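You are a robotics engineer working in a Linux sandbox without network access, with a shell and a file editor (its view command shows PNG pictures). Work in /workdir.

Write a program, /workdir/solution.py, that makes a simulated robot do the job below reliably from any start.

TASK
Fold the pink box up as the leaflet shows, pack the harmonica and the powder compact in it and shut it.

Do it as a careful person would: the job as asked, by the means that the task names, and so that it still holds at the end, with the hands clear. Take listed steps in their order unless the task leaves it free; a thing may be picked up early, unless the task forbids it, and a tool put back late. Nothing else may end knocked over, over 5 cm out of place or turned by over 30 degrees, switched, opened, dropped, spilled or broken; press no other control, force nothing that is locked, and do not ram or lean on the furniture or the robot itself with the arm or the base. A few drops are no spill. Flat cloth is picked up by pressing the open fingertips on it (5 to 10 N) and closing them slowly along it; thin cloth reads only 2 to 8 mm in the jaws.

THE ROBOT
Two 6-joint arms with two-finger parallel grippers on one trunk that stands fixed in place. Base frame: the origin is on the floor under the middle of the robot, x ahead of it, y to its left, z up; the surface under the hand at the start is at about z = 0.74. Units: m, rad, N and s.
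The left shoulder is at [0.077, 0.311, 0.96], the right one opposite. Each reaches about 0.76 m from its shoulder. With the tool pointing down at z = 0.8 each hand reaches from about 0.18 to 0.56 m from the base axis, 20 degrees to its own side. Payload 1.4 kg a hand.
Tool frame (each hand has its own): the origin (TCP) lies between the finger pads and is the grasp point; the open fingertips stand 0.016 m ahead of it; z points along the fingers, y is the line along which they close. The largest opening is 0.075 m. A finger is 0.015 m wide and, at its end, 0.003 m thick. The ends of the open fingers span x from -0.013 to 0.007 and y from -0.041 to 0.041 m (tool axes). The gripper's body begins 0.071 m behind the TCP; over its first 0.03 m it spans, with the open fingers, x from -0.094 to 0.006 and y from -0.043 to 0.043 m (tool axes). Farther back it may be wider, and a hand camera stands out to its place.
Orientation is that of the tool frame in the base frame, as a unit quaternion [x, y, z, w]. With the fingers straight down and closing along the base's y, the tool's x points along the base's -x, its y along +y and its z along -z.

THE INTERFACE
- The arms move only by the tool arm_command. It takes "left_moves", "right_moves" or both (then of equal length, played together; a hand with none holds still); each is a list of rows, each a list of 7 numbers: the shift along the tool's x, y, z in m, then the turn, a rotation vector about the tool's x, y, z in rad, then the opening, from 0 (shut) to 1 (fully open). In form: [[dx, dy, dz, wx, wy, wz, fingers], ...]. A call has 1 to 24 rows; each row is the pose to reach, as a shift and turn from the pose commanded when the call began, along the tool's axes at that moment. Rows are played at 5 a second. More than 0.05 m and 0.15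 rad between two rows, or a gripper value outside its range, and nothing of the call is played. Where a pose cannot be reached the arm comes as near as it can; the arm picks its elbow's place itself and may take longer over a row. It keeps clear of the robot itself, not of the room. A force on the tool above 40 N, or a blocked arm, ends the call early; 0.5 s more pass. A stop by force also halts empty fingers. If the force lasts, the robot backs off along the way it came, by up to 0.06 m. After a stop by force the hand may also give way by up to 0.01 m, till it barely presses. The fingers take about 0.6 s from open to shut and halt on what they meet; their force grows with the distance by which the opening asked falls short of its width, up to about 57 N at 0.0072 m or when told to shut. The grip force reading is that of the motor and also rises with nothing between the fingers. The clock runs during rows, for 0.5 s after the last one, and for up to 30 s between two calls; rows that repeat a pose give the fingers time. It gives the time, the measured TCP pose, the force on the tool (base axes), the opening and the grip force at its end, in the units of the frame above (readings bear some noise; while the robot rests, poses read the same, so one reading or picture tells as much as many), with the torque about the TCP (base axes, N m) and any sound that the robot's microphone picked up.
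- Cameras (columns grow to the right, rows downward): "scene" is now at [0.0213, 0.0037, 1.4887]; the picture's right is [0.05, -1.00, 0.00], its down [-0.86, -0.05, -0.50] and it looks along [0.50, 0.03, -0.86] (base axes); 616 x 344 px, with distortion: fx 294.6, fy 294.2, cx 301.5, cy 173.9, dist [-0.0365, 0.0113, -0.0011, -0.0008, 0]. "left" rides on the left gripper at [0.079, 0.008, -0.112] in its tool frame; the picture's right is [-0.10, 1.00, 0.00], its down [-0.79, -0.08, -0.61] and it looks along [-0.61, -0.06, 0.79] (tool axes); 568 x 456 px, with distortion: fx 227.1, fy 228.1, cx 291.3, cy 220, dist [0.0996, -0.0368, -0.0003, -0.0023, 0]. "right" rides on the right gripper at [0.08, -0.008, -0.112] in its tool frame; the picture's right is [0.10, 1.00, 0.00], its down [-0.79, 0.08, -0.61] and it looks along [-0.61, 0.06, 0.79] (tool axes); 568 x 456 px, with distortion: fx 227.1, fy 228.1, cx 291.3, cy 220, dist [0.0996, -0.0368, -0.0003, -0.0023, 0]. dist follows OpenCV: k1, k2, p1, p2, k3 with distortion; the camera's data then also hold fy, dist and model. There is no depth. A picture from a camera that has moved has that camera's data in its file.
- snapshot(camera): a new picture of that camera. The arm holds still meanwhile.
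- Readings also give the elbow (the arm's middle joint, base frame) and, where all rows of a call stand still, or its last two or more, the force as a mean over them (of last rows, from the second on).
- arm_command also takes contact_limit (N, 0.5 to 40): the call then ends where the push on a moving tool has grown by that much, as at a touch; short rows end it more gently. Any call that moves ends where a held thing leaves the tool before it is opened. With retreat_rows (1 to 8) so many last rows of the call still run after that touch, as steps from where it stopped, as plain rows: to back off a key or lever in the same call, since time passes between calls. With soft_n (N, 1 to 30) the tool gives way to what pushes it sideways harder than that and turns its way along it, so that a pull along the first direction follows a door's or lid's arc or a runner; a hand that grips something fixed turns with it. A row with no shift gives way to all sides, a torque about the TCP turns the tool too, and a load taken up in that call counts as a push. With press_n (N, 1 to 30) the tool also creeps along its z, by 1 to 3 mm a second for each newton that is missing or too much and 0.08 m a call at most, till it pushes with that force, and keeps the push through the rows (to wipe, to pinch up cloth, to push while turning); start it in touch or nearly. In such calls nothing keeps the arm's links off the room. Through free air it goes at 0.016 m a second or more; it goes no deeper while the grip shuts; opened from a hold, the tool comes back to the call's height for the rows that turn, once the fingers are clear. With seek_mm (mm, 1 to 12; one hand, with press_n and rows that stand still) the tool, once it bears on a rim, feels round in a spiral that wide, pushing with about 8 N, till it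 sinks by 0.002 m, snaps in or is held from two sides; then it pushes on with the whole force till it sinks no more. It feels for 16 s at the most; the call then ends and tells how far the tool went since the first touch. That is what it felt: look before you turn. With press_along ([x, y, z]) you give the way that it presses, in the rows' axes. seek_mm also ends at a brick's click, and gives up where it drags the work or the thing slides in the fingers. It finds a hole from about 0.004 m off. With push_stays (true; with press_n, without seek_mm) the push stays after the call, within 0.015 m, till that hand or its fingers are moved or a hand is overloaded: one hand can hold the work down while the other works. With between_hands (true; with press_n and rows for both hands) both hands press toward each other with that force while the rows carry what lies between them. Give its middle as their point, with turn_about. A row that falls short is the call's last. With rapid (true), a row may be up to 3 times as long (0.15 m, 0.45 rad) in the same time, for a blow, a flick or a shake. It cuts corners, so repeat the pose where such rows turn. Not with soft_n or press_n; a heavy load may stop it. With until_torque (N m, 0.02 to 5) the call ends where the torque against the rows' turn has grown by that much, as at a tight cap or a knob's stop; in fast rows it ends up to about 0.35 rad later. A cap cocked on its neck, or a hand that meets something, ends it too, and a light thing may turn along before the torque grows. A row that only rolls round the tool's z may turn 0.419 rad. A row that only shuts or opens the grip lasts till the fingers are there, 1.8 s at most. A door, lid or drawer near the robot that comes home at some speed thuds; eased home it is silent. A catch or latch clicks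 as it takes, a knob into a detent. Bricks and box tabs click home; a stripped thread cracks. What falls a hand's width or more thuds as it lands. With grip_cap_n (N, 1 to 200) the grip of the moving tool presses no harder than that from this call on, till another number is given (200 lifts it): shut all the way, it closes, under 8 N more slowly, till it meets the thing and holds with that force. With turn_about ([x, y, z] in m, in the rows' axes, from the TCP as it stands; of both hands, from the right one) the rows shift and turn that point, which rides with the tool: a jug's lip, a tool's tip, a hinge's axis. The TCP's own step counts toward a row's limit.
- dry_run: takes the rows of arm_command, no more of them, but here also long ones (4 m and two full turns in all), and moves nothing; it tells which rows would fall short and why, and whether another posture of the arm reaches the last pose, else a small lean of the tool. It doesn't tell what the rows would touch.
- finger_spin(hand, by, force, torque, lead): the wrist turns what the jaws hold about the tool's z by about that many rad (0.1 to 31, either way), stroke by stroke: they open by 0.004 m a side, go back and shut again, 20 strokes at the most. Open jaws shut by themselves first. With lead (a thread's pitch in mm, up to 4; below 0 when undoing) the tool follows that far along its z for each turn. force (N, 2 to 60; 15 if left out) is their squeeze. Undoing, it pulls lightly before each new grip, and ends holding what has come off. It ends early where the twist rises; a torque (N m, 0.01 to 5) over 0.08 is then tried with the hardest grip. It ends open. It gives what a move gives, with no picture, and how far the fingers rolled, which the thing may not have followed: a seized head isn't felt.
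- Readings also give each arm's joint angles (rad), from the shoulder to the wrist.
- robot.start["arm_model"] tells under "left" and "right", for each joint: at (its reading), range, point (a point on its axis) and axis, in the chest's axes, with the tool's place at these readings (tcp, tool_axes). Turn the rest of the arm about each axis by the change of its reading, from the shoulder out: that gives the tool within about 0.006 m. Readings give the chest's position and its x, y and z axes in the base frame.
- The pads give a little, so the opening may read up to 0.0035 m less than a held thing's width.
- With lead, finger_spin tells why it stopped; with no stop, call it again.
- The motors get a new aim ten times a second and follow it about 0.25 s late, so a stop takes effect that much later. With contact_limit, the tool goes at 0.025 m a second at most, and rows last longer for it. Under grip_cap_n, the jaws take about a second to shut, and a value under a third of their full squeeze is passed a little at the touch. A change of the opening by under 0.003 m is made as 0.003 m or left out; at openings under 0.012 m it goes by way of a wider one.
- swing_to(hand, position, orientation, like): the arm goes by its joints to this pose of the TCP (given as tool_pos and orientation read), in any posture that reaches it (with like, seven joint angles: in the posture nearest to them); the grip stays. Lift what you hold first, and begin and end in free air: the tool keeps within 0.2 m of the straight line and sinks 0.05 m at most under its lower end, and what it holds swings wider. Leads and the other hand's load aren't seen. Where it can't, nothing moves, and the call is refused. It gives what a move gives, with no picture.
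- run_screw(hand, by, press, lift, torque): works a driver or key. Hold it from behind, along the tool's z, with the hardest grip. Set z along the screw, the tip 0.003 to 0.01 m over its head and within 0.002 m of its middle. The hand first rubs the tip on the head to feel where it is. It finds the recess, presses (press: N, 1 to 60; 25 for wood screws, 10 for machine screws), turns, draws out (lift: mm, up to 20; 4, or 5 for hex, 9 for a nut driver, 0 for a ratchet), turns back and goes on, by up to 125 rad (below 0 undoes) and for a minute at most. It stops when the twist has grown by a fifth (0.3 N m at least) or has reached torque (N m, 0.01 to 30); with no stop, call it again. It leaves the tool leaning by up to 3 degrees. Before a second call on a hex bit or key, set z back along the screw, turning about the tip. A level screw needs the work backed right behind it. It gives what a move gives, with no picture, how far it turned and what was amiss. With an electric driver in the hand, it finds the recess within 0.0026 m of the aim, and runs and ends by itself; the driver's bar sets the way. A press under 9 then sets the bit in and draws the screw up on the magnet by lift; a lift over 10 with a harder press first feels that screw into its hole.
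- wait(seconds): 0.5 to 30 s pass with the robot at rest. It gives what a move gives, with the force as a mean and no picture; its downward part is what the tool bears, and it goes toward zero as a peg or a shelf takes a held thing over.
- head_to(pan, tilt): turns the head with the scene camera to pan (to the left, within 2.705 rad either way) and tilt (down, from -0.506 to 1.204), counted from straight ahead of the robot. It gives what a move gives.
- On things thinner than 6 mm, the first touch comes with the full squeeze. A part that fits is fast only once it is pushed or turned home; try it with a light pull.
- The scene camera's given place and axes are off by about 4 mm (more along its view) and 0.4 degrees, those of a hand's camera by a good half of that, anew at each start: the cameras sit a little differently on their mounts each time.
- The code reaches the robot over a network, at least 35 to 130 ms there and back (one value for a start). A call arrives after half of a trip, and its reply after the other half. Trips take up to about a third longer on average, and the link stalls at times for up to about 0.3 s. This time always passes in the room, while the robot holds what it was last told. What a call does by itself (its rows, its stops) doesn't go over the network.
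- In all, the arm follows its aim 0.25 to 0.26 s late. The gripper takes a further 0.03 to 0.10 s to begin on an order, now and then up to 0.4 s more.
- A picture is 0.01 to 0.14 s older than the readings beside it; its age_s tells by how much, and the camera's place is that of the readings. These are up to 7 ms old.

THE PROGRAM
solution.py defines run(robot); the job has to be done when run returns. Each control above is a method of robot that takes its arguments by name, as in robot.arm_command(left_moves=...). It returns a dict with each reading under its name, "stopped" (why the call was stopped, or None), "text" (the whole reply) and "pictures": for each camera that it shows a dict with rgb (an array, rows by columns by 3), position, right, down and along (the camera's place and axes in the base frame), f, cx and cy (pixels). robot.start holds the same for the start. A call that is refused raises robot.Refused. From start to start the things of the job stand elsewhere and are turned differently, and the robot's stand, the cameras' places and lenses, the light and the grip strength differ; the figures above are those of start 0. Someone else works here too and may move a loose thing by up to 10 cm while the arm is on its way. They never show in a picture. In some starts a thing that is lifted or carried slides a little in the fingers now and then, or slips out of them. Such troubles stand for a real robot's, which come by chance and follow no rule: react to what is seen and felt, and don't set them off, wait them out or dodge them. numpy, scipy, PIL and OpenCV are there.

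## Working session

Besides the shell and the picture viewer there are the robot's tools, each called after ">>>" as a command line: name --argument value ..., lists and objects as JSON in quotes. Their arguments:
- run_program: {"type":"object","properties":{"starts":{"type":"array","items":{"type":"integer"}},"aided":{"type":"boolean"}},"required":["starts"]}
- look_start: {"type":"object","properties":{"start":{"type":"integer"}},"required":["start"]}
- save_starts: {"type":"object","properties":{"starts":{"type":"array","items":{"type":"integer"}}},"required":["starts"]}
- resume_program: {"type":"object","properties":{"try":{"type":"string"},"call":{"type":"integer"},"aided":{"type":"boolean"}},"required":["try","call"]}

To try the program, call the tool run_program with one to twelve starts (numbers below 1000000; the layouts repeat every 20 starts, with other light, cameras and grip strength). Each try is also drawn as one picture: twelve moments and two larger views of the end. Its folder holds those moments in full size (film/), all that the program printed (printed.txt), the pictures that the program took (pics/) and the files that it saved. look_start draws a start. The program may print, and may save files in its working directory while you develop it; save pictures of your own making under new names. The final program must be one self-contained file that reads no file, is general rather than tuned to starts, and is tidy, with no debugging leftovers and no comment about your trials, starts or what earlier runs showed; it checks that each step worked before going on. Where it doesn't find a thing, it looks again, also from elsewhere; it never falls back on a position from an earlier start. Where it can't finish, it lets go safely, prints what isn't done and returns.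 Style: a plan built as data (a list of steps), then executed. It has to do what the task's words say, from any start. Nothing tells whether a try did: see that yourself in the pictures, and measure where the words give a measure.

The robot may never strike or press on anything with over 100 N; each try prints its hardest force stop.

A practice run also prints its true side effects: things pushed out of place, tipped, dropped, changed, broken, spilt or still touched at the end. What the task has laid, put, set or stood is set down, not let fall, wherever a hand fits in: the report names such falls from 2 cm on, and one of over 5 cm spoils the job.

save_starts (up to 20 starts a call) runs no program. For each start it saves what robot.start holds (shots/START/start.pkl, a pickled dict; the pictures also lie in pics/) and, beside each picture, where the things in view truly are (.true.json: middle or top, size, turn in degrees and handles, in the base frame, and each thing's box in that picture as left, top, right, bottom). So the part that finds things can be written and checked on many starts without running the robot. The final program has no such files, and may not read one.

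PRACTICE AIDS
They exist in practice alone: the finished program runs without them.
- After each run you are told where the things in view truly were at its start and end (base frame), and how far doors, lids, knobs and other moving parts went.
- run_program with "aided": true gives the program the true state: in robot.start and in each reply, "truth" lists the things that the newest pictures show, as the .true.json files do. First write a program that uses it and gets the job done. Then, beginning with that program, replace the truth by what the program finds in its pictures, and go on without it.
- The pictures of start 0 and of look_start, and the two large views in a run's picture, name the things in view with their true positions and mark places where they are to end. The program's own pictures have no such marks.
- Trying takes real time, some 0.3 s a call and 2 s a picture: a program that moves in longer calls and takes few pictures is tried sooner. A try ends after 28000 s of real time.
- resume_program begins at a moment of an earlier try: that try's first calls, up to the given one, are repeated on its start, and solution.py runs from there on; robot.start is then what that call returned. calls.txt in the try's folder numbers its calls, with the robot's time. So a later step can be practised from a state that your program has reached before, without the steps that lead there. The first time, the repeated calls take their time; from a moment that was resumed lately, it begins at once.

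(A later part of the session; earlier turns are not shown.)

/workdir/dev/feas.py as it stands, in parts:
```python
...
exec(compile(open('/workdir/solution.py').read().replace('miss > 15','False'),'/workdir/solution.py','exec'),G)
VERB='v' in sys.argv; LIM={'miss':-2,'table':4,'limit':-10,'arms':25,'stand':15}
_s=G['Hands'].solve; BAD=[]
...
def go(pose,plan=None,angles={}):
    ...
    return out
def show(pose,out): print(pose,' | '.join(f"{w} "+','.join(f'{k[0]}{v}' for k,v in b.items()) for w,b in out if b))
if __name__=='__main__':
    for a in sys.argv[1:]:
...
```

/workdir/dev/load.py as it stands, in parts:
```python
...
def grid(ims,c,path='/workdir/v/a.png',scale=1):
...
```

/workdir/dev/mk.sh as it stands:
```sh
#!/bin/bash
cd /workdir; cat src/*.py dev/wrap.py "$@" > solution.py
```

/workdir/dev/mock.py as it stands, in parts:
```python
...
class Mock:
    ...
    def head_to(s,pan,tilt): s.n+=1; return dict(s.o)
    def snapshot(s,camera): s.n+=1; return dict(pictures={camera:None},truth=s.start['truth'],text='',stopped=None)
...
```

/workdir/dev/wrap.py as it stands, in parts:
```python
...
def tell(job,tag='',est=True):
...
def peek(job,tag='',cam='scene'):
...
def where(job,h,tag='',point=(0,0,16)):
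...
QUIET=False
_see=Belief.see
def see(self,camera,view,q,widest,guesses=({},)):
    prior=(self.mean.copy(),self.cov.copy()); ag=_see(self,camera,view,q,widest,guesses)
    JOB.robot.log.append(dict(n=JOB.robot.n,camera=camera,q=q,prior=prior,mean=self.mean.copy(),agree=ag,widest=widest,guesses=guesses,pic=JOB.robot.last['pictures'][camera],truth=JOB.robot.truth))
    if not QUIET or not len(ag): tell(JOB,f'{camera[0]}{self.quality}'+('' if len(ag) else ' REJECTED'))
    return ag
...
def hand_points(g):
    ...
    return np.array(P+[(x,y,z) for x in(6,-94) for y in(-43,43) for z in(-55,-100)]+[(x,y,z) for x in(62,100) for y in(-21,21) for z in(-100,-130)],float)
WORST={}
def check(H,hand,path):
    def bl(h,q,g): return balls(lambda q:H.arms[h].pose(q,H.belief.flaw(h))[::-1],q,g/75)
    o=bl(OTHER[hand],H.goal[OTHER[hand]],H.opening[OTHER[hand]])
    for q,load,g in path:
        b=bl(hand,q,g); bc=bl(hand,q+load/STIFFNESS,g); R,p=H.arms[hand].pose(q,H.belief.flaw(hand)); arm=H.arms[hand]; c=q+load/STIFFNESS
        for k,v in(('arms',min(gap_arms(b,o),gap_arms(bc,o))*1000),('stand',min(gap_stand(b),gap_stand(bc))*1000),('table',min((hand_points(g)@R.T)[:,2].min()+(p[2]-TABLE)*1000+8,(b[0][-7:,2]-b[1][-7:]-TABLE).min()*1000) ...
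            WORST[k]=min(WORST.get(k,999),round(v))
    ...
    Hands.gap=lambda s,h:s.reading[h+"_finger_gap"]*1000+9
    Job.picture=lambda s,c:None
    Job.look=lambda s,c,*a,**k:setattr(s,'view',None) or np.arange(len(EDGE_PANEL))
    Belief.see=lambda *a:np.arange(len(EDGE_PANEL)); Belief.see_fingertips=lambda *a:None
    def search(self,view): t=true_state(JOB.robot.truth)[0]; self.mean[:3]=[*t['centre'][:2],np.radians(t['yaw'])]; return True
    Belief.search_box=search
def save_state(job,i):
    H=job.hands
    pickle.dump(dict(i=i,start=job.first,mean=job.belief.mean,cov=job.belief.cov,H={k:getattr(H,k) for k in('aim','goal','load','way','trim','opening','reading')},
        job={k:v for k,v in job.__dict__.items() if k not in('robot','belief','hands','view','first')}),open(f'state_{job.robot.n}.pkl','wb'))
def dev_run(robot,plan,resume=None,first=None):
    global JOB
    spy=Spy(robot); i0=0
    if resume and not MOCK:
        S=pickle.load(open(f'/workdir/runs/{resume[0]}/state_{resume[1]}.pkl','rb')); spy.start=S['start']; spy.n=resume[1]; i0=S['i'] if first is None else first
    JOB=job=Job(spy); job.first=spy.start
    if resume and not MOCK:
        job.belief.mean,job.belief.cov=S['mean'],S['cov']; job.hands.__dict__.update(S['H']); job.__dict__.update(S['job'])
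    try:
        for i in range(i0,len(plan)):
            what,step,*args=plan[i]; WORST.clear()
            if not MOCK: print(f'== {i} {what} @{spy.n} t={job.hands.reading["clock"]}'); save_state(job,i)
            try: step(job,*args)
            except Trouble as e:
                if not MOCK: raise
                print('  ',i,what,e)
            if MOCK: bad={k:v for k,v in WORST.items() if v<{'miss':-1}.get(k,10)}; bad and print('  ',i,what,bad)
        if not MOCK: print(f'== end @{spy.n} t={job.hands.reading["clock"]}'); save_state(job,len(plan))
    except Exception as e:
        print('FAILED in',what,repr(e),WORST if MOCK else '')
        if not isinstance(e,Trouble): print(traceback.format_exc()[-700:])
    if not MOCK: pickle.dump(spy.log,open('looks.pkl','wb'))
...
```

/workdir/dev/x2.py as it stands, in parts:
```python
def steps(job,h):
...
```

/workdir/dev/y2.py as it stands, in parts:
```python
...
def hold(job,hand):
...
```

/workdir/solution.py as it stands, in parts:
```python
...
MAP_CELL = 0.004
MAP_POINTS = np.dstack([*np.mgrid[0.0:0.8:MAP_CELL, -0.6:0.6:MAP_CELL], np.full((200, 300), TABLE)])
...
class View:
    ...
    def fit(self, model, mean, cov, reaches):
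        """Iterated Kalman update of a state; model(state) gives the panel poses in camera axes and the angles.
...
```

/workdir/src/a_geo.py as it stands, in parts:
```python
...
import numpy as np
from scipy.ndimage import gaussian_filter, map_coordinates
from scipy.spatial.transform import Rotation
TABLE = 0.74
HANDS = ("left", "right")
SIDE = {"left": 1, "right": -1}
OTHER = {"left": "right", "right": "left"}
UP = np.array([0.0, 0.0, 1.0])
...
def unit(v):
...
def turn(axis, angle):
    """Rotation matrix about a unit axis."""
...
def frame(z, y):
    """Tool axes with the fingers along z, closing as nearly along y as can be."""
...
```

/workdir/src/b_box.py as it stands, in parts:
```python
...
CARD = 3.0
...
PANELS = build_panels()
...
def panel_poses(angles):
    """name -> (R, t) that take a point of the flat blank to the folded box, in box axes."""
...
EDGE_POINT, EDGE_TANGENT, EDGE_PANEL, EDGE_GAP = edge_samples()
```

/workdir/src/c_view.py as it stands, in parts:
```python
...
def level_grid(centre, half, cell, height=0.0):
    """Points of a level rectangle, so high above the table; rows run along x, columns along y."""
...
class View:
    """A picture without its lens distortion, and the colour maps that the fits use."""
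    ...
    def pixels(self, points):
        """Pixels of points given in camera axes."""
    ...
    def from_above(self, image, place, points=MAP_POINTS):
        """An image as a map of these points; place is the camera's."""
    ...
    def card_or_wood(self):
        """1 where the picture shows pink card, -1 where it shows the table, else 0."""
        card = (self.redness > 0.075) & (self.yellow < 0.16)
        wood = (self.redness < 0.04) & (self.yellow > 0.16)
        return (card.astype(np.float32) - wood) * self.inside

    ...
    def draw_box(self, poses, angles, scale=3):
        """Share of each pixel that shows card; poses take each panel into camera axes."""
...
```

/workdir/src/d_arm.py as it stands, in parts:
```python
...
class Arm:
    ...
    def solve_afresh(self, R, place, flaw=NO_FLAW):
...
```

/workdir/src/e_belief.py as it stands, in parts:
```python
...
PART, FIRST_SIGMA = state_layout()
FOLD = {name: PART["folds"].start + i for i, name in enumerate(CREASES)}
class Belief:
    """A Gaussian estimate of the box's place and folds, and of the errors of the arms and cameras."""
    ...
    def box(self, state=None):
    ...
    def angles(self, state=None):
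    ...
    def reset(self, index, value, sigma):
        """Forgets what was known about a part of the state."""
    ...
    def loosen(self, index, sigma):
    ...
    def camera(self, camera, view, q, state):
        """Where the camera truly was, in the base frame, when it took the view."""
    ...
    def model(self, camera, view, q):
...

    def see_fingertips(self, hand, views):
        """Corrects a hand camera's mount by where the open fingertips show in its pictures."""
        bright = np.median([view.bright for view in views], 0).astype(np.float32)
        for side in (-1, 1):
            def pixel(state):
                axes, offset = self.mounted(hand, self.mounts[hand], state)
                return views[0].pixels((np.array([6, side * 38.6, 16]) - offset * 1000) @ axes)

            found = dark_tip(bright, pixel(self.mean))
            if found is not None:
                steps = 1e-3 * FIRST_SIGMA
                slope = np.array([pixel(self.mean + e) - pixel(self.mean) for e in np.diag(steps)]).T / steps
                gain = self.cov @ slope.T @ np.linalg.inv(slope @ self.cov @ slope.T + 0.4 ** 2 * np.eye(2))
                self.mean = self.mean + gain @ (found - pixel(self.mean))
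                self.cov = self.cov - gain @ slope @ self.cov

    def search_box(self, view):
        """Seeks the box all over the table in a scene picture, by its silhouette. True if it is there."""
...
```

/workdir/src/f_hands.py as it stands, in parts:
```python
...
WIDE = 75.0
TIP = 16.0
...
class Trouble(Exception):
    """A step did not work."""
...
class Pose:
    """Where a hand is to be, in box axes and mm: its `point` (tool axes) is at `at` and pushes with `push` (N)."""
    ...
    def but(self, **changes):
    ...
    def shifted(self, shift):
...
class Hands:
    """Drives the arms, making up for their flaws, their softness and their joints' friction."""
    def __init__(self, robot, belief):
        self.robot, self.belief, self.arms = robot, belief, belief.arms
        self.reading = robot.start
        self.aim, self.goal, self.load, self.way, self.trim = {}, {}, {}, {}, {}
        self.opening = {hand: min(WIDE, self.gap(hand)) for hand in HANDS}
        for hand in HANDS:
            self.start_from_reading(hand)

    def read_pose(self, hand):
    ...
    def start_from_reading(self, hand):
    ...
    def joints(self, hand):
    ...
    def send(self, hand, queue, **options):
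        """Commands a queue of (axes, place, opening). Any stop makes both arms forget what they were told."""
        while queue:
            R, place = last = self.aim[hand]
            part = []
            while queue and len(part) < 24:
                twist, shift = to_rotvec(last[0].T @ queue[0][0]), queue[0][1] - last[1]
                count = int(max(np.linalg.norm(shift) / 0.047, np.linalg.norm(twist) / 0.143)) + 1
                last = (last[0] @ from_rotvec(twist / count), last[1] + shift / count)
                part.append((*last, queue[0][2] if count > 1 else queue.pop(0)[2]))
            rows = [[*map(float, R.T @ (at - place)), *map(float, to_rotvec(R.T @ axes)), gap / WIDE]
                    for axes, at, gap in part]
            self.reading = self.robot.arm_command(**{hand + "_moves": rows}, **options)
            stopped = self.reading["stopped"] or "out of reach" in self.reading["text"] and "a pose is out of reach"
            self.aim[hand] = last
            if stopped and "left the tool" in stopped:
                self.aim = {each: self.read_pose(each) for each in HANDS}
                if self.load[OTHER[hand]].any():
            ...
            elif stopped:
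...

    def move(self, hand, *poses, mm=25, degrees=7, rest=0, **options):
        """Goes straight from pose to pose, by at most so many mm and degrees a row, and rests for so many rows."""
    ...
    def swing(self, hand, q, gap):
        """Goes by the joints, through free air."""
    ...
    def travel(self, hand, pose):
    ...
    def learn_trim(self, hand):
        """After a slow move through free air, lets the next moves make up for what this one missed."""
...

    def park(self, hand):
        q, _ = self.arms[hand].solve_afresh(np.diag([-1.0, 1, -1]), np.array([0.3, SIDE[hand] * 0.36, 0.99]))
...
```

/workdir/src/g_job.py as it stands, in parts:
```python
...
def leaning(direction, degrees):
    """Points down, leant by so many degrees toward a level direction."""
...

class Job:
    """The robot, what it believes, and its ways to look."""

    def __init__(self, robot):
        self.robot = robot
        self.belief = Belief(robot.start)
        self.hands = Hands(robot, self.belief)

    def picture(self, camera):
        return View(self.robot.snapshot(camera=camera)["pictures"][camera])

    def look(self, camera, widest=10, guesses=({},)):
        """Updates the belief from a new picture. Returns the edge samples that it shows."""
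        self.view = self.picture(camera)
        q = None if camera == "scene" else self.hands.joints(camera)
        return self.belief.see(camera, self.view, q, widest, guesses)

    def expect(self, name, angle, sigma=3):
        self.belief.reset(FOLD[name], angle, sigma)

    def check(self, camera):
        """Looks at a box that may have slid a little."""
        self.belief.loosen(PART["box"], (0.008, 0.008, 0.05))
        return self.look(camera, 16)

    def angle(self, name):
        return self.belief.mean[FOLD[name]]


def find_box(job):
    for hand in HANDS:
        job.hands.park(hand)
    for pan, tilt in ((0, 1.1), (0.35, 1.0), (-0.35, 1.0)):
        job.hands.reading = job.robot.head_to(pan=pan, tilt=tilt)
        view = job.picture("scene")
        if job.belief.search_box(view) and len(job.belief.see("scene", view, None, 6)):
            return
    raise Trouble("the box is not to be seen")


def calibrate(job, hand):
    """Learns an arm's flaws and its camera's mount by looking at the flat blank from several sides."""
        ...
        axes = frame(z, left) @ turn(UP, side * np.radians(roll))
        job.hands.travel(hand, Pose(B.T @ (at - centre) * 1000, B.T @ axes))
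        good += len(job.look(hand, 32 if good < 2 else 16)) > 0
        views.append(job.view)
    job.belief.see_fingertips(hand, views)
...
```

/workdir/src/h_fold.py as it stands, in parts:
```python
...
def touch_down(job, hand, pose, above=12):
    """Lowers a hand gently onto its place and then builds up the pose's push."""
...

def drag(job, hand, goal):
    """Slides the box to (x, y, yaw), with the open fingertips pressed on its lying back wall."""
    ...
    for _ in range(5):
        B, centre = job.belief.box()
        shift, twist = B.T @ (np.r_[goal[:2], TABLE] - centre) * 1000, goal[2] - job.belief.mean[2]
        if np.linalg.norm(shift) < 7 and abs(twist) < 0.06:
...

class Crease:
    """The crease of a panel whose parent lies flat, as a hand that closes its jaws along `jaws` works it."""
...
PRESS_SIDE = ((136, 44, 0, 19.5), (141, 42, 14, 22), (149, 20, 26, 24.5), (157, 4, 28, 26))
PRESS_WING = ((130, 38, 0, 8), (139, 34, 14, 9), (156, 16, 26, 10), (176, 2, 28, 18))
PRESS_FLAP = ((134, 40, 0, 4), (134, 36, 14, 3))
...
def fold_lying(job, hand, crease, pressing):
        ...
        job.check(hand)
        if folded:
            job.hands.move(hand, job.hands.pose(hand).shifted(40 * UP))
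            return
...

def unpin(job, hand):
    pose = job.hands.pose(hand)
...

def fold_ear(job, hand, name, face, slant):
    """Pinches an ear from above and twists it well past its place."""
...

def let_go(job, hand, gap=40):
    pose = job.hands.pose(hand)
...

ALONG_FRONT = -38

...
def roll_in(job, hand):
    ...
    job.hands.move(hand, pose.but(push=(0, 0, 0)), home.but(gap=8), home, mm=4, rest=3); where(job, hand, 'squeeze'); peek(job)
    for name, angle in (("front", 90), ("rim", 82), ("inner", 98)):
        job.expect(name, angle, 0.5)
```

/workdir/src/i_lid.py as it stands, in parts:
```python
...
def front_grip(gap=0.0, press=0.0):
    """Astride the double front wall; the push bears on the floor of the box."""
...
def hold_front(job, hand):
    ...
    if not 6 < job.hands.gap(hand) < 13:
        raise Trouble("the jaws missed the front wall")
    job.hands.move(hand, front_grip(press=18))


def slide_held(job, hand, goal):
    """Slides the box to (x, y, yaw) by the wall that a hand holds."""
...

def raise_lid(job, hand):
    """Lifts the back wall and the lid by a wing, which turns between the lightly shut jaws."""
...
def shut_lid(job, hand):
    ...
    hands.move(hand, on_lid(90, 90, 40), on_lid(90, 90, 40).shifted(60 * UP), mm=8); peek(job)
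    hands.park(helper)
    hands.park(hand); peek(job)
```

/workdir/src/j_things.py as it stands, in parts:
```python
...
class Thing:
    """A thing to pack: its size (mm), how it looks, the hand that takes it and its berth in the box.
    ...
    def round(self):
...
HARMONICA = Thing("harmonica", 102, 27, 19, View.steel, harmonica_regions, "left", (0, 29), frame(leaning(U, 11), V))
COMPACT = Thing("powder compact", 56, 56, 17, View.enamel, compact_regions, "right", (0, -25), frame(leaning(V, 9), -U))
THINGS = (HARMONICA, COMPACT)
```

```bash
cd /workdir && python3 - <<'E'
def sub(p,old,new,n=1):
    s=open(p).read(); assert old in s,(p,old[:60]); open(p,'w').write(s.replace(old,new) if n==0 else s.replace(old,new,n))
def between(p,a,b,new):
    s=open(p).read(); i=s.index(a); j=s.index(b,i) if b else len(s); open(p,'w').write(s[:i]+new+s[j:])
# belief
between('src/e_belief.py','    def see(self','    def see_fingertips','''    def see(self, camera, view, q, widest):
        """Takes in a view of the box, whose outline is sought within so many pixels. False if it does not fit."""
        self.reset(PART["slack"], 0, FIRST_SIGMA[PART["slack"]])
        reaches = [reach for reach in (32, 24, 16, 10, 6, 4, 3, 3) if reach <= widest]
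        mean, cov, agree, sought = view.fit(self.model(camera, view, q), self.mean, self.cov, reaches)
        self.quality = (len(agree), sought)
        if len(agree) < max(25, 0.3 * sought):
            return False
        self.mean, self.cov = mean, cov
        return True

    def evidence(self, camera, view, q, folds):
        """From -1 to 1: how well a view bears out the believed folds, as against these."""
        other = self.mean.copy()
        other[[FOLD[name] for name in folds]] = list(folds.values())
        believed, rival = (view.draw_box(*self.model(camera, view, q)(state), scale=1)[0] for state in (self.mean, other))
        votes = (believed - rival) * view.card_or_wood()
        return votes.sum() / max(abs(votes).sum(), 30)

''')
between('src/g_job.py','class Job:','def calibrate','''class Job:
    """The robot, what it believes, and its ways to look."""

    def __init__(self, robot):
        self.robot = robot
        self.belief = Belief(robot.start)
        self.hands = Hands(robot, self.belief)
        self.hold = self.work_place = self.sight = None

    def snap(self, camera):
        """Takes a picture. The last sight is kept as (camera, view, the arm's joint readings)."""
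        view = View(self.robot.snapshot(camera=camera)["pictures"][camera])
        self.sight = (camera, view, None if camera == "scene" else self.hands.joints(camera))
        return view

    def viewpoint(self):
        return self.belief.camera(*self.sight, self.belief.mean)

    def look(self, camera, widest=10):
        """Updates the belief from a new picture. False if the picture does not fit it."""
        self.snap(camera)
        return self.belief.see(*self.sight, widest)

    def check(self, camera):
        """Looks at a box that may have slid a little; from the head, if a hand's camera makes nothing of it."""
        self.belief.loosen(PART["box"], (0.008, 0.008, 0.05))
        if not (self.look(camera, 16) or self.look("scene", 10)):
            raise Trouble("the box is not where it was")

    def expect(self, name, angle, sigma=3):
        self.belief.reset(FOLD[name], angle, sigma)

    def angle(self, name):
        return self.belief.mean[FOLD[name]]

    def on_table(self, point, axes, **more):
        """A hand's pose from a point (m) and axes in the base frame."""
        B, centre = self.belief.box()
        return Pose(B.T @ (point - centre) * 1000, B.T @ axes, **more)


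def head_views(job):
    """Pictures of the table from the head, turned anew for each, with the arms out of the way."""
    for hand in HANDS:
        job.hands.park(hand)
    for pan, tilt in ((0, 1.1), (0.35, 1.0), (-0.35, 1.0)):
        if not np.allclose(job.hands.reading["head pan, tilt"], (pan, tilt), atol=0.02):
            job.hands.reading = job.robot.head_to(pan=pan, tilt=tilt)
        yield job.snap("scene")


def find_box(job):
    if not any(job.belief.search_box(view) and job.belief.see(*job.sight, 6) for view in head_views(job)):
        raise Trouble("the box is not to be seen")


''')
sub('src/g_job.py','''        B, centre = job.belief.box()
        at = np.r_[np.clip(centre[:2]''','''        at = np.r_[np.clip(job.belief.box()[1][:2]''')
sub('src/g_job.py','''        job.hands.travel(hand, Pose(B.T @ (at - centre) * 1000, B.T @ axes))
        good += len(job.look(hand, 32 if good < 2 else 16)) > 0
        views.append(job.view)''','''        job.hands.travel(hand, job.on_table(at, axes))
        good += job.look(hand, 32 if good < 2 else 16)
        views.append(job.sight[1])''')
sub('src/f_hands.py','''        self.reading = robot.start
''','''        self.reading, self.clicks = robot.start, 0
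''')
sub('src/f_hands.py','''            self.aim[hand] = last
''','''            self.aim[hand] = last
            self.clicks += "".join(re.findall("heard:.*", self.reading["text"])).count("click")
''')
p='src/h_fold.py'
between(p,'def drag(','class Crease','''def way_to(job, goal):
    """The shift (box axes, mm) and the turn (rad) that take the box to (x, y, yaw)."""
    B, centre = job.belief.box()
    return B.T @ (np.r_[goal[:2], TABLE] - centre) * 1000, (goal[2] - job.belief.mean[2] + np.pi) % (2 * np.pi) - np.pi


def is_at(job, goal, mm=7, radians=0.06):
    shift, twist = way_to(job, goal)
    return np.linalg.norm(shift) < mm and abs(twist) < radians


def drag(job, hand):
    """Slides the box to its work place, with the open fingertips pressed on the card that lies behind the tray."""
    grip = Pose((0, 106 if job.angle("back ear+") < 45 else 180, CARD), frame(-UP, U), push=-9 * UP)
    for _ in range(5):
        if is_at(job, job.work_place):
            return
        shift, twist = way_to(job, job.work_place)
        end = grip.but(at=turn(UP, twist) @ grip.at + shift, axes=turn(UP, twist) @ grip.axes)
        pull = grip.push + 5.5 * unit(end.at - grip.at)
        job.hands.travel(hand, grip.shifted(90 * UP))
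        job.check(hand)
        touch_down(job, hand, grip)
        job.hands.move(hand, grip.but(push=pull), end.but(push=pull), mm=6, degrees=2, rest=1)
        reached = job.hands.pose(hand)
        job.hands.move(hand, reached.but(push=grip.push), reached, reached.shifted(70 * UP))
        job.belief.reset(PART["box"], job.work_place, (0.015, 0.015, 0.15))
        if not job.look(hand, 32):
            find_box(job)
    raise Trouble("the box does not slide to where it can be worked on")


''')
between(p,'def unpin','def fold_ear','')
between(p,'def let_go','ALONG_FRONT =','''def let_go(job, hand):
    """Takes a hand's push off, opens jaws that hold something, lifts the hand clear and parks it."""
    pose = job.hands.pose(hand)
    if pose.at[2] < 140 and not job.hands.parked(hand):
        holding = job.hands.gap(hand) > pose.gap + 0.8
        free = pose.but(gap=job.hands.gap(hand) + 32) if holding else pose
        job.hands.move(hand, pose, free, rest=1, grip_cap_n=200)
        job.hands.move(hand, free.shifted(45 * UP), free.shifted(90 * UP + 40 * SIDE[hand] * V))
    job.hands.park(hand)


''')
sub(p,'''    for name, angle in (("front", 90), ("rim", 82), ("inner", 98)):
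        job.expect(name, angle, 0.5)
''','''    if not 6 < job.hands.gap(hand) < 12:
        raise Trouble("the inner wall does not go home")
    for name, angle in (("front", 90), ("rim", 85), ("inner", 95)):
        job.expect(name, angle, 0.5)


def seat_tabs(job, hand):
    """Presses on the front wall's rim, till the inner wall's two tabs have clicked into the floor."""
    for along in (-10, 40, -40):
        rim = Pose((along, -71.5, 63), frame(leaning(V, 10), U), 0)
        job.hands.travel(hand, rim.shifted(70 * UP))
        job.check(hand)
        touch_down(job, hand, rim.but(push=-8 * UP))
        job.hands.move(hand, rim.but(push=-22 * UP), rest=1)
        job.hands.move(hand, rim, rim.shifted(70 * UP))
        if job.hands.clicks >= 2:
            return
    raise Trouble("the tabs do not click home")
''')
sub(p,'''        if folded:
            job.hands.move''','''        if folded: print('   evidence %.2f' % job.belief.evidence(*job.sight, {crease.name: 15}))
        if folded:
            job.hands.move''')
between('src/f_hands.py','    def park(self',None,'''    def parked(self, hand):
        return abs(self.parking[hand] - self.goal[hand]).max() < 0.05

    def park(self, hand):
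        if not self.parked(hand):
            self.swing(hand, self.parking[hand], self.opening[hand])
''')
sub('src/f_hands.py','''        for hand in HANDS:
            self.start_from_reading(hand)
''','''        self.parking = {hand: arm.solve_afresh(np.diag([-1.0, 1, -1]), np.array([0.3, SIDE[hand] * 0.36, 0.99]))[0]
                        for hand, arm in self.arms.items()}
        for hand in HANDS:
            self.start_from_reading(hand)
''')
p='src/i_lid.py'
between(p,'def slide_held','def raise_lid','''def slide_held(job, hand):
    """Slides the box to its work place by the wall that a hand holds."""
    grip = job.hands.pose(hand, front_grip().point).but(gap=0)
    shift, twist = way_to(job, job.work_place)
    end = grip.but(at=turn(UP, twist) @ grip.at + shift, axes=turn(UP, twist) @ grip.axes)
    job.hands.move(hand, grip, end, mm=10, degrees=2.5, rest=1)
    job.belief.reset(PART["box"], job.work_place, (0.01, 0.01, 0.08))
    if not job.look("scene", 16):
        raise Trouble("the box did not follow the hand")


''')
sub(p,'''        raise Trouble("the jaws missed the front wall")
''','''        raise Trouble("the jaws missed the front wall")
    if not is_at(job, job.work_place, 12):
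        slide_held(job, hand)
''')
sub(p,'''    job.hands.move(hand, front_grip(press=18))
''','''    job.hands.move(hand, job.hands.pose(hand, front_grip().point, job.hands.goal[hand]).but(push=-18 * UP))
''')
sub(p,'''    hands.park(helper)
    hands.park(hand); peek(job)
''','''    hands.park(helper)
    hands.park(hand)
    job.hold = None
    for name, angle, sigma in (("back", 88, 2), ("lid", 88, 8), ("flap", 88, 1)):
        job.expect(name, angle, sigma)
    job.belief.loosen(PART["box"], (0.008, 0.015, 0.05))
    job.check("scene")
    print('   evidence %.2f' % job.belief.evidence(*job.sight, {"lid": 68}), job.angle("lid"), job.angle("back"))
''')
E
cat >> src/j_things.py <<'E'
# How high over the ground the fingertips hold a thing (mm), and how hard (N).
GRIP_HEIGHT, GRIP_FORCE = 4.5, 24


def locate(job, thing):
    for view in head_views(job):
        place = thing.seek(view, job.viewpoint(), (0.45, 0.03), (0.27, 0.44))
        if place is not None:
            return place
    raise Trouble(f"the {thing.name} is not to be seen")


def grasp(job, thing, place, spare=0.0):
    """The jaws about a thing at (x, y, yaw), so many mm wider than it, leant as far as the arm's reach asks."""
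    point = np.r_[place[:2], TABLE]
    out = (point - job.belief.arms[thing.hand].points[0]) * (1, 1, 0)
    left = np.cross(UP, unit(out))
    jaws = left if thing.round else turn(UP, place[2])[:, 1]
    axes = frame(leaning(out, max(215 * (np.linalg.norm(out) - 0.46), 0)), jaws * np.sign(jaws @ left))
    gap = min(thing.width + spare, WIDE)
    return job.on_table(point + (GRIP_HEIGHT + gap / 2 * abs(axes[2, 1])) / 1000 * UP, axes, gap=gap, point=(-2, 0, TIP))


def check_held(job, thing):
    if not thing.width - 7 < job.hands.gap(thing.hand) < thing.width + 7:
        raise Trouble(f"the {thing.name} is not in the jaws")


def take(job, thing, height):
    """Looks at a thing from close by, till it is right under the hand, grips it and lifts it so high."""
    hands, hand, place = job.hands, thing.hand, locate(job, thing)
    hands.travel(hand, grasp(job, thing, place, 50).shifted(120 * UP))
    for _ in range(4):
        hands.travel(hand, grasp(job, thing, place, 50).shifted(65 * UP))
        before, place = place, thing.seek(job.snap(hand), job.viewpoint(), place[:2], (0.11, 0.11))
        print('   seen', thing.name, '%.2f' % Thing.score, None if place is None else (place - before) * (1000, 1000, 57.3))
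        if place is None:
            raise Trouble(f"the {thing.name} is not where it was")
        if np.linalg.norm(place[:2] - before[:2]) < 0.02:
            break
    around, grip = grasp(job, thing, place, 32), grasp(job, thing, place).but(gap=0)
    hands.move(hand, around.shifted(24 * UP), mm=14)
    hands.learn_trim(hand)
    hands.move(hand, around, mm=6)
    hands.move(hand, grip.but(gap=thing.width + 4), grip, rest=3, grip_cap_n=GRIP_FORCE)
    where(job, hand, 'grip', grip.point)
    check_held(job, thing)
    hands.move(hand, grip.shifted(height * UP), mm=14)
    check_held(job, thing)


def set_down(job, thing, pose):
    """Lowers a held thing till it lies, lets go of it and takes the hand up."""
    hands, hand, pose = job.hands, thing.hand, pose.but(gap=0)
    hands.move(hand, pose.shifted(16 * UP), mm=14)
    hands.learn_trim(hand)
    check_held(job, thing)
    hands.move(hand, pose.but(push=-1.5 * UP), mm=4, rest=1)
    where(job, hand, 'down', pose.point)
    free = pose.but(gap=thing.width + 14)
    hands.move(hand, free.but(gap=thing.width), free, rest=2, grip_cap_n=200)
    hands.move(hand, free.shifted(30 * UP), free.shifted(95 * UP), mm=14)


def is_packed(job, thing):
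    """Whether the head sees a thing on the box's floor, out of the way of the wings and the flap."""
    B, centre = job.belief.box()
    for view in head_views(job):
        place = thing.seek(view, job.viewpoint(), centre[:2], (0.07, 0.07), CARD)
        print('   packed?', '%.2f' % Thing.score, None if place is None else B.T @ (np.r_[place[:2], TABLE] - centre) * 1000)
        if place is not None:
            half = (thing.length - thing.width) / 2 * B.T @ turn(UP, place[2])[:, 0]
            extent = abs(B.T @ (np.r_[place[:2], TABLE] - centre) * 1000 - 2 * V) + abs(half) + thing.width / 2
            return extent[0] < 70 and extent[1] < 62
    return False


def pack(job, thing):
    berth = Pose((*thing.berth, CARD + GRIP_HEIGHT), thing.berth_axes, 0, (-2, 0, TIP))
    take(job, thing, 92)
    job.hands.travel(thing.hand, berth.shifted(88 * UP))
    check_held(job, thing)
    job.check(thing.hand)
    set_down(job, thing, berth)
    job.hands.park(thing.hand)
    job.check("scene")
    if not is_packed(job, thing):
        raise Trouble(f"the {thing.name} does not lie in the box")


# ---------------------------------------------------------------- room to work

def map_cells(points):
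    """Column and row, in the map of the table, of points in the base frame."""
    return ((points[..., :2] - MAP_POINTS[0, 0, :2]) / MAP_CELL)[..., ::-1]


def clearance(taken):
    """The distance in mm from each cell of a map to the nearest taken one."""
    return cv2.distanceTransform((taken == 0).astype(np.uint8), cv2.DIST_L2, 5) * MAP_CELL * 1000


def clutter_map(job):
    """The cells in which the last picture shows something else than table or card."""
    view = job.sight[1]
    other = view.from_above(view.card_or_wood() == 0, job.viewpoint()) > 0.5
    return cv2.morphologyEx(other.astype(np.uint8), cv2.MORPH_OPEN, np.ones((4, 4)))


def middle_of_table(job):
    """The y halfway between whatever stands to the left and to the right of the box."""
    x, y = MAP_POINTS[:, 0, 0], MAP_POINTS[0, :, 1]
    blocked = median_filter(clutter_map(job)[(x > 0.48) & (x < 0.62)].mean(0), 25) > 0.55
    centre = job.belief.mean[1]
    return (y[blocked & (y > centre)].min(initial=0.5) + y[blocked & (y < centre)].max(initial=-0.5)) / 2


def swept_map(job, goal):
    """The cells that the box covers at a goal, and those that it crosses on its way there."""
    start, covers = job.belief.mean[PART["box"]], []
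    for share in np.linspace(0, 1, 9):
        x, y, yaw = start + share * np.r_[goal[:2] - start[:2], way_to(job, goal)[1]]
        covers.append(np.zeros(MAP_POINTS.shape[:2], np.uint8))
        for name, (R, t) in panel_poses(job.belief.angles()).items():
            corners = (np.pad(PANELS[name][3][0], ((0, 0), (0, 1))) @ R.T + t) @ turn(UP, yaw).T / 1000 + (x, y, 0)
            cv2.fillConvexPoly(covers[-1], np.round(map_cells(corners)).astype(np.int32), 1)
    return covers[-1] | (np.max(covers, 0) & (clearance(covers[0]) > 6))


def free_spot(job, thing, place):
    """Where to put a thing that is in the way of the box's next move; None if it may stay."""
    def room(distances, spots):
        half = (thing.length - thing.width) / 2000 * np.stack([np.cos(spots[:, 2]), np.sin(spots[:, 2])], 1)
        return np.min([map_coordinates(distances, map_cells(spots[:, :2] + k * half).T[::-1], order=1)
                       for k in (-1, 0, 1)], 0) - thing.width / 2

    from_box = clearance(swept_map(job, job.work_place))
    if room(from_box, place[None])[0] > 18:
        return None
    clutter = clutter_map(job) & (np.linalg.norm(MAP_POINTS[..., :2] - place[:2], axis=2) > thing.length / 2000 + 0.02)
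    spots = np.array([(*point[:2], yaw) for point in level_grid(place[:2], (0.16, 0.16), 0.008).reshape(-1, 3)
                      for yaw in np.radians([0, 45, 90, 135])])
    reach = np.linalg.norm(spots[:, :2] - job.belief.arms[thing.hand].points[0][:2], axis=1)
    lack = np.maximum(28 - room(from_box, spots), 0) + 0.6 * np.maximum(45 - room(clearance(clutter), spots), 0)
    cost = lack + 400 * np.maximum(reach - 0.55, 0) + 50 * np.linalg.norm(spots[:, :2] - place[:2], axis=1)
    return spots[np.argmin(cost + 1000 * (spots[:, 0] < 0.45))]


def make_room(job, x, beside, limits, yaw):
    """Chooses the box's next work place, so far beside the table's middle, and sets aside what is in its way."""
    next(head_views(job))
    job.work_place = np.array([x, np.clip(middle_of_table(job) + beside, *limits), np.radians(yaw)])
    print('   middle %.0f' % (middle_of_table(job) * 1000))
    for thing in THINGS:
        for _ in range(3):
            place = locate(job, thing)
            spot = free_spot(job, thing, place)
            if spot is None:
                break
            print('   aside', thing.name, place * (1000, 1000, 57.3), spot * (1000, 1000, 57.3))
            take(job, thing, 16)
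            set_down(job, thing, grasp(job, thing, spot))
E
sed -i 's/from scipy.ndimage import gaussian_filter, map_coordinates/from scipy.ndimage import gaussian_filter, map_coordinates, median_filter/' src/a_geo.py
cat > src/k_plan.py <<'E'


# ---------------------------------------------------------------- the plan

@dataclass(frozen=True, eq=False)
class Step:
    """A function with its arguments, and the step by which the other hand holds the box meanwhile."""
    goal: str
    work: object
    arguments: tuple = ()
    hold: object = None


PIN_FRONT = Step("pin the front wall", pin, ("right", (0, -118), frame(leaning(V, 26), V)))
PIN_LID = Step("pin the lid", pin, ("left", (35, 255), frame(-UP, V)))
PIN_FRONT_AGAIN = Step("pin the front wall", pin, ("right", (-10, -124), frame(leaning(V, 24), V)))
HOLD_SIDE = Step("hold the far side", hold_side, ("left",))
HOLD_FRONT = Step("hold the front wall", hold_front, ("right",))

PLAN = [
    Step("find the box", find_box),
    Step("calibrate the left arm", calibrate, ("left",)),
    Step("calibrate the right arm", calibrate, ("right",)),
    Step("make room for the blank", make_room, (0.370, -0.03, (-0.045, 0.04), 20)),
    Step("slide the blank into reach", drag, ("left",)),
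    Step("fold the near side up", fold_lying, ("left", Crease("side-", 40, U), PRESS_SIDE), PIN_FRONT),
    Step("fold the far side up", fold_lying, ("left", Crease("side+", 45, U), PRESS_SIDE), PIN_FRONT),
    Step("lift the inner wall's edge", lift_edge, ("right", Crease("inner", -20, V))),
    Step("fold the far front ear in", fold_ear, ("right", "front ear+", 1, -0.25), PIN_LID),
    Step("fold the near front ear in", fold_ear, ("right", "front ear-", 1, -0.2), PIN_LID),
    Step("fold the near back ear in", flatten_ear, ("left", "back ear-"), PIN_FRONT_AGAIN),
    Step("fold the far back ear in", flatten_ear, ("left", "back ear+"), PIN_FRONT_AGAIN),
    Step("fold the front wall up", raise_front, ("right",), HOLD_SIDE),
    Step("roll the inner wall in", roll_in, ("right",), HOLD_SIDE),
    Step("press the tabs home", seat_tabs, ("right",)),
    Step("make room for the lid", make_room, (0.372, -0.09, (-0.11, 0.0), -5)),
    Step("fold the near wing", fold_lying, ("left", Crease("wing-", 226, U), PRESS_WING), HOLD_FRONT),
    Step("fold the far wing", fold_lying, ("left", Crease("wing+", 226, U), PRESS_WING), HOLD_FRONT),
    Step("fold the flap", fold_lying, ("left", Crease("flap", -40, V), PRESS_FLAP), HOLD_FRONT),
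    Step("raise the back wall and the lid", raise_lid, ("left",), HOLD_FRONT),
    Step("pack the harmonica", pack, (HARMONICA,)),
    Step("pack the powder compact", pack, (COMPACT,)),
    Step("tip the lid over", tip_lid, ("left",), HOLD_FRONT),
    Step("shut the lid", shut_lid, ("left",), HOLD_FRONT),
]


def change_hold(job, hold):
    """Frees both hands, the working one first, and takes a new hold on the box, unless it is the same."""
    if hold is not job.hold or hold is None:
        holder = job.hold.arguments[0] if job.hold else "left"
        job.hold = None
        for hand in (OTHER[holder], holder):
            let_go(job, hand)
        if hold:
            hold.work(job, *hold.arguments)
            job.hold = hold
E
python3 - <<'E'
p='/workdir/dev/wrap.py'; s=open(p).read()
def sub(a,b):
    global s; assert a in s,a; s=s.replace(a,b)
sub("def see(self,camera,view,q,widest,guesses=({},)):","def see(self,camera,view,q,widest):")
sub("ag=_see(self,camera,view,q,widest,guesses)","ag=_see(self,camera,view,q,widest)")
sub("guesses=guesses,","")
sub("if not QUIET or not len(ag): tell(JOB,f'{camera[0]}{self.quality}'+('' if len(ag) else ' REJECTED'))","if not QUIET or not ag: tell(JOB,f'{camera[0]}{self.quality}'+('' if ag else ' REJECTED'))")
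sub("""    Job.picture=lambda s,c:None
    Job.look=lambda s,c,*a,**k:setattr(s,'view',None) or np.arange(len(EDGE_PANEL))
    Belief.see=lambda *a:np.arange(len(EDGE_PANEL)); Belief.see_fingertips=lambda *a:None
""","""    Job.snap=lambda s,c:setattr(s,'sight',(c,None,None)); Job.viewpoint=lambda s:None
    Belief.see=lambda *a:True; Belief.see_fingertips=lambda *a:None; Belief.evidence=lambda *a:1.0
    check_held=lambda *a:None; is_packed=lambda *a:True; print=lambda *a:None
    PLACES={}
    def seek(s,*a): Thing.score=1; return PLACES[s.name]
    Thing.seek=seek
    def make_room(job,x,beside,limits,yaw): job.work_place=np.array([x,PLACES['y1' if yaw>10 else 'y2'],np.radians(yaw)])
    Hands.clicks=property(lambda s:2,lambda s,v:None)
""")
sub("for k,v in(('arms',","for k,v in(('clutter',gap_clutter(b,p+hand_points(g)@R.T/1000)),('arms',")
sub("WORST={}\n","""WORST={}; OFFSET=np.zeros(3)
CLUTTER=np.array([[458,676,335,625,78],[458,676,-555,-265,52],[500,640,-520,-300,80],[220,450,407,600,44],[300,370,480,540,60],[220,436,-550,-320,32],[270,400,-490,-385,60],[700,800,90,410,300],[700,800,-370,-20,300]])
def gap_clutter(b,P):
    C=(np.vstack([b[0],P])-(0,0,TABLE))*1000-OFFSET; r=np.r_[b[1]*1000,np.zeros(len(P))]
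    d=np.maximum(CLUTTER[:,None,[0,2,4]]*(1,1,-9)-C,C-CLUTTER[:,None,[1,3,4]])
    return (np.linalg.norm(np.maximum(d,0),axis=2)+np.minimum(d.max(2),0)-r).min()
""")
sub("for k in('aim','goal','load','way','trim','opening','reading')},","for k in('aim','goal','load','way','trim','opening','reading','clicks')},hold=next((k for k,v in globals().items() if v is job.hold and v is not None),None),")
sub("('robot','belief','hands','view','first')","('robot','belief','hands','sight','first','hold')")
sub("job.__dict__.update(S['job'])","job.__dict__.update(S['job']); job.hold=globals()[S['hold']] if S.get('hold') else None")
sub("what,step,*args=plan[i]; WORST.clear()","step=plan[i]; what=step.goal; WORST.clear()")
sub("try: step(job,*args)","try: change_hold(job,step.hold); step.work(job,*step.arguments)")
open(p,'w').write(s)
p='/workdir/dev/feas.py'; s=open(p).read()
i=s.index("def go("); j=s.index("def show")
s=s[:i]+'''def go(n,y1,y2,steps=range(4,24),pose=None,angles={}):
    M=Mock(n,G); job=G['JOB']=G['Job'](G['Spy'](M)); G['OFFSET'][:2]=OFF[n]; T={t['name']:t for t in M.start['truth']}
    for k in('harmonica','powder compact'): G['PLACES'][k]=np.r_[T[k]['centre'][:2],np.radians(T[k]['yaw'])]
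    G['PLACES'].update(y1=y1/1000,y2=y2/1000); job.work_place=np.array([0.37,y1/1000,np.radians(20)])
    t=T['pink box']; job.belief.mean[:3]=job.work_place if steps[0]>4 else [*t['centre'][:2],np.radians(t['yaw'])]
    if pose: job.belief.mean[:3]=job.work_place=np.array([pose[0]/1000,pose[1]/1000,np.radians(pose[2])])
    for k,a in angles.items(): job.belief.mean[G['FOLD'][k]]=a
    for h in('left','right'): job.hands.park(h)
    out=[]
    for i in steps:
        step=G['PLAN'][i]; G['WORST'].clear(); BAD.clear()
        try: G['change_hold'](job,step.hold); (G['make_room'] if step.work.__name__=='make_room' else step.work)(job,*step.arguments)
        except G['Trouble'] as e: G['WORST']['T'+str(e)[:20]]=-99
        bad={k:v for k,v in G['WORST'].items() if v<LIM.get(k,0)}; out.append((i,bad))
        if VERB and BAD: print('    ',i,len(BAD),*max(BAD,key=lambda b:b[0]))
    return out
OFF=[(50,0),(0,-50),(-50,50),(0,-100),(0,50),(-50,50),(-50,-50),(0,100),(0,0),(-50,0),(0,0),(0,-50),(0,-50),(0,-50),(0,0),(-50,-50),(0,100),(-50,-50),(-50,0),(50,0)]
'''+s[j:s.index("if __name__")]
s=s.replace("'stand':15}","'stand':12,'clutter':20}").replace("'arms':25","'arms':14")
open(p,'w').write(s)
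E
cat > dev/y1.py <<'E'
def run(robot): dev_run(robot,PLAN)
E
dev/mk.sh dev/y1.py; cat > /tmp/f.py <<'E'
import sys; sys.path.insert(0,'/workdir/dev'); sys.argv=['x','v']
from feas import *
import time; t=time.time()
show(10,go(10,5,-55)); print(time.time()-t)
E
OMP_NUM_THREADS=1 python3 /tmp/f.py
```

```text
     7 6 12 l [110.  85. 228.] [-0.05, -0.0, -1.0] [0.49, 0.7, 0.86, 1.51, 1.54, -0.74]
     10 2 10 r [ -46. -116.  220.] [-0.16, 0.01, -0.99] [0.49, 0.58, 1.12, 1.51, 1.53, 0.21]Traceback (most recent call last):
  File "/tmp/f.py", line 4, in <module>
    show(10,go(10,5,-55)); print(time.time()-t)
            ~~^^^^^^^^^^
  File "/workdir/dev/feas.py", line 25, in go
    try: G['change_hold'](job,step.hold); (G['make_room'] if step.work.__name__=='make_room' else step.work)(job,*step.arguments)
                                          ~~~~~~~~~~~~~~~~~~~~~~~~~~~~~~~~~~~~~~~~~~~~~~~~~~~~~~~~~~~~~~~~~~^^^^^^^^^^^^^^^^^^^^^
  File "/workdir/solution.py", line 1359, in pack
    take(job, thing, 92)
    ~~~~^^^^^^^^^^^^^^^^
  File "/workdir/solution.py", line 1311, in take
    hands.travel(hand, grasp(job, thing, place, 50).shifted(120 * UP))
                       ~~~~~^^^^^^^^^^^^^^^^^^^^^^^
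  File "/workdir/solution.py", line 1300, in grasp
    return job.on_table(point + (GRIP_HEIGHT + gap / 2 * abs(axes[2, 1])) / 1000 * UP, axes, gap=gap, point=(-2, 0, TIP))
           ~~~~~~~~~~~~^^^^^^^^^^^^^^^^^^^^^^^^^^^^^^^^^^^^^^^^^^^^^^^^^^^^^^^^^^^^^^^^^^^^^^^^^^^^^^^^^^^^^^^^^^^^^^^^^^
TypeError: Job.on_table() got multiple values for argument 'point'
```

```bash
cd /workdir && cat > dev/ed.py <<'E'
import os; os.chdir('/workdir')
def sub(p,old,new,n=1):
    s=open(p).read(); assert old in s,(p,old[:60]); open(p,'w').write(s.replace(old,new) if n==0 else s.replace(old,new,n))
def between(p,a,b,new):
    s=open(p).read(); i=s.index(a); j=s.index(b,i) if b else len(s); open(p,'w').write(s[:i]+new+s[j:])
E
python3 - <<'E'
exec(open('/workdir/dev/ed.py').read())
sub('src/g_job.py','''    def on_table(self, point, axes, **more):
        """A hand's pose from a point (m) and axes in the base frame."""
        B, centre = self.belief.box()
        return Pose(B.T @ (point - centre) * 1000''','''    def on_table(self, at, axes, **more):
        """A hand's pose from a place (m) and axes in the base frame."""
        B, centre = self.belief.box()
        return Pose(B.T @ (at - centre) * 1000''')
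sub('src/h_fold.py','''    if pose.at[2] < 140 and not job.hands.parked(hand):''','''    rise = (125 - pose.at[2]) * UP
    if rise[2] > 10:''')
sub('src/h_fold.py','free.shifted(45 * UP), free.shifted(90 * UP + 40 * SIDE[hand] * V))','free.shifted(0.6 * rise), free.shifted(rise + 30 * SIDE[hand] * V))')
between('src/f_hands.py','    def parked(self',None,'''    def park(self, hand):
        if abs(self.parking[hand] - self.goal[hand]).max() > 0.05:
            self.swing(hand, self.parking[hand], self.opening[hand])
''')
E
dev/mk.sh dev/y1.py; OMP_NUM_THREADS=1 python3 /tmp/f.py; cat > /tmp/r.py <<'E'
exec(open('/workdir/dev/load.py').read())
OFF=[(50,0),(0,-50),(-50,50),(0,-100),(0,50),(-50,50),(-50,-50),(0,100),(0,0),(-50,0),(0,0),(0,-50),(0,-50),(0,-50),(0,0),(-50,-50),(0,100),(-50,-50),(-50,0),(50,0)]
class R: pass
for n in range(20):
    s=start(n); r=R(); r.start=s; job=Job(r); job.sight=('scene',View(s['pictures']['scene']),None); t=thing(s,'pink box'); job.belief.mean[:3]=[*t['centre'][:2],np.radians(t['yaw'])]
    print(n,round(middle_of_table(job)*1000-OFF[n][1]),end=' | ')
E
OMP_NUM_THREADS=1 python3 /tmp/r.py
```

```text
10 5 s0 | 12 c11 | 16 s10
7.609990358352661
0 102 | 1 -52 | 2 -86 | 3 -22 | 4 -68 | 5 -90 | 6 -48 | 7 -112 | 8 -70 | 9 -74 | 10 114 | 11 -50 | 12 96 | 13 54 | 14 -70 | 15 -54 | 16 -74 | 17 -52 | 18 -74 | 19 74 | 
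```

```bash
cd /workdir && cat > /tmp/r.py <<'E'
exec(open('/workdir/dev/load.py').read())
class R: pass
ims=[]
for n in (3,6,14,16,9,11):
    s=start(n); r=R(); r.start=s; job=Job(r); W=View(s['pictures']['scene']); job.sight=('scene',W,None)
    im=W.from_above(W.rgb,W.place); c=clutter_map(job); im[c>0]=im[c>0]*0.5+(0,0,127); ims.append(im[::-1,::-1])
grid(ims,3,scale=1.4)
E
OMP_NUM_THREADS=1 python3 /tmp/r.py
```

```text
(no output)
```

View /workdir/v/a.png

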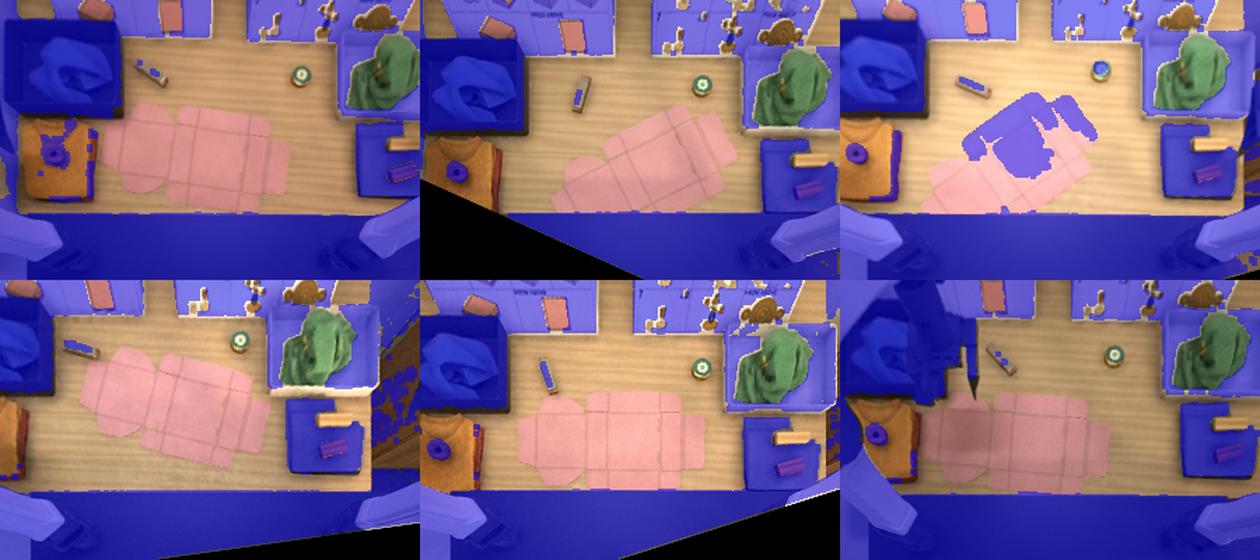

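```bash
cd /workdir && python3 - <<'E'
exec(open('/workdir/dev/ed.py').read())
sub('src/c_view.py','''        card = (self.redness > 0.075) & (self.yellow < 0.16)
        wood = (self.redness < 0.04) & (self.yellow > 0.16)''','''        card = (self.redness > 0.035 + 0.25 * self.yellow.clip(0)) & (self.yellow < 0.16) & (self.teal < -0.02)
        wood = (self.redness < 0.04) & (self.yellow > 0.16) & (self.yellow < 0.42) & (self.teal < -0.035)''')
E
OMP_NUM_THREADS=1 python3 /tmp/r.py;  cat > /tmp/r2.py <<'E'
exec(open('/workdir/dev/load.py').read())
OFF=[(50,0),(0,-50),(-50,50),(0,-100),(0,50),(-50,50),(-50,-50),(0,100),(0,0),(-50,0),(0,0),(0,-50),(0,-50),(0,-50),(0,0),(-50,-50),(0,100),(-50,-50),(-50,0),(50,0)]
class R: pass
for n in range(20):
    s=start(n); r=R(); r.start=s; job=Job(r); job.sight=('scene',View(s['pictures']['scene']),None); t=thing(s,'pink box'); job.belief.mean[:3]=[*t['centre'][:2],np.radians(t['yaw'])]
    print(n,round(middle_of_table(job)*1000-OFF[n][1]),end=' | ')
E
OMP_NUM_THREADS=1 python3 /tmp/r2.py
```

```text
0 102 | 1 34 | 2 34 | 3 46 | 4 42 | 5 32 | 6 38 | 7 2 | 8 42 | 9 38 | 10 114 | 11 38 | 12 96 | 13 54 | 14 46 | 15 32 | 16 42 | 17 40 | 18 40 | 19 74 | 
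```

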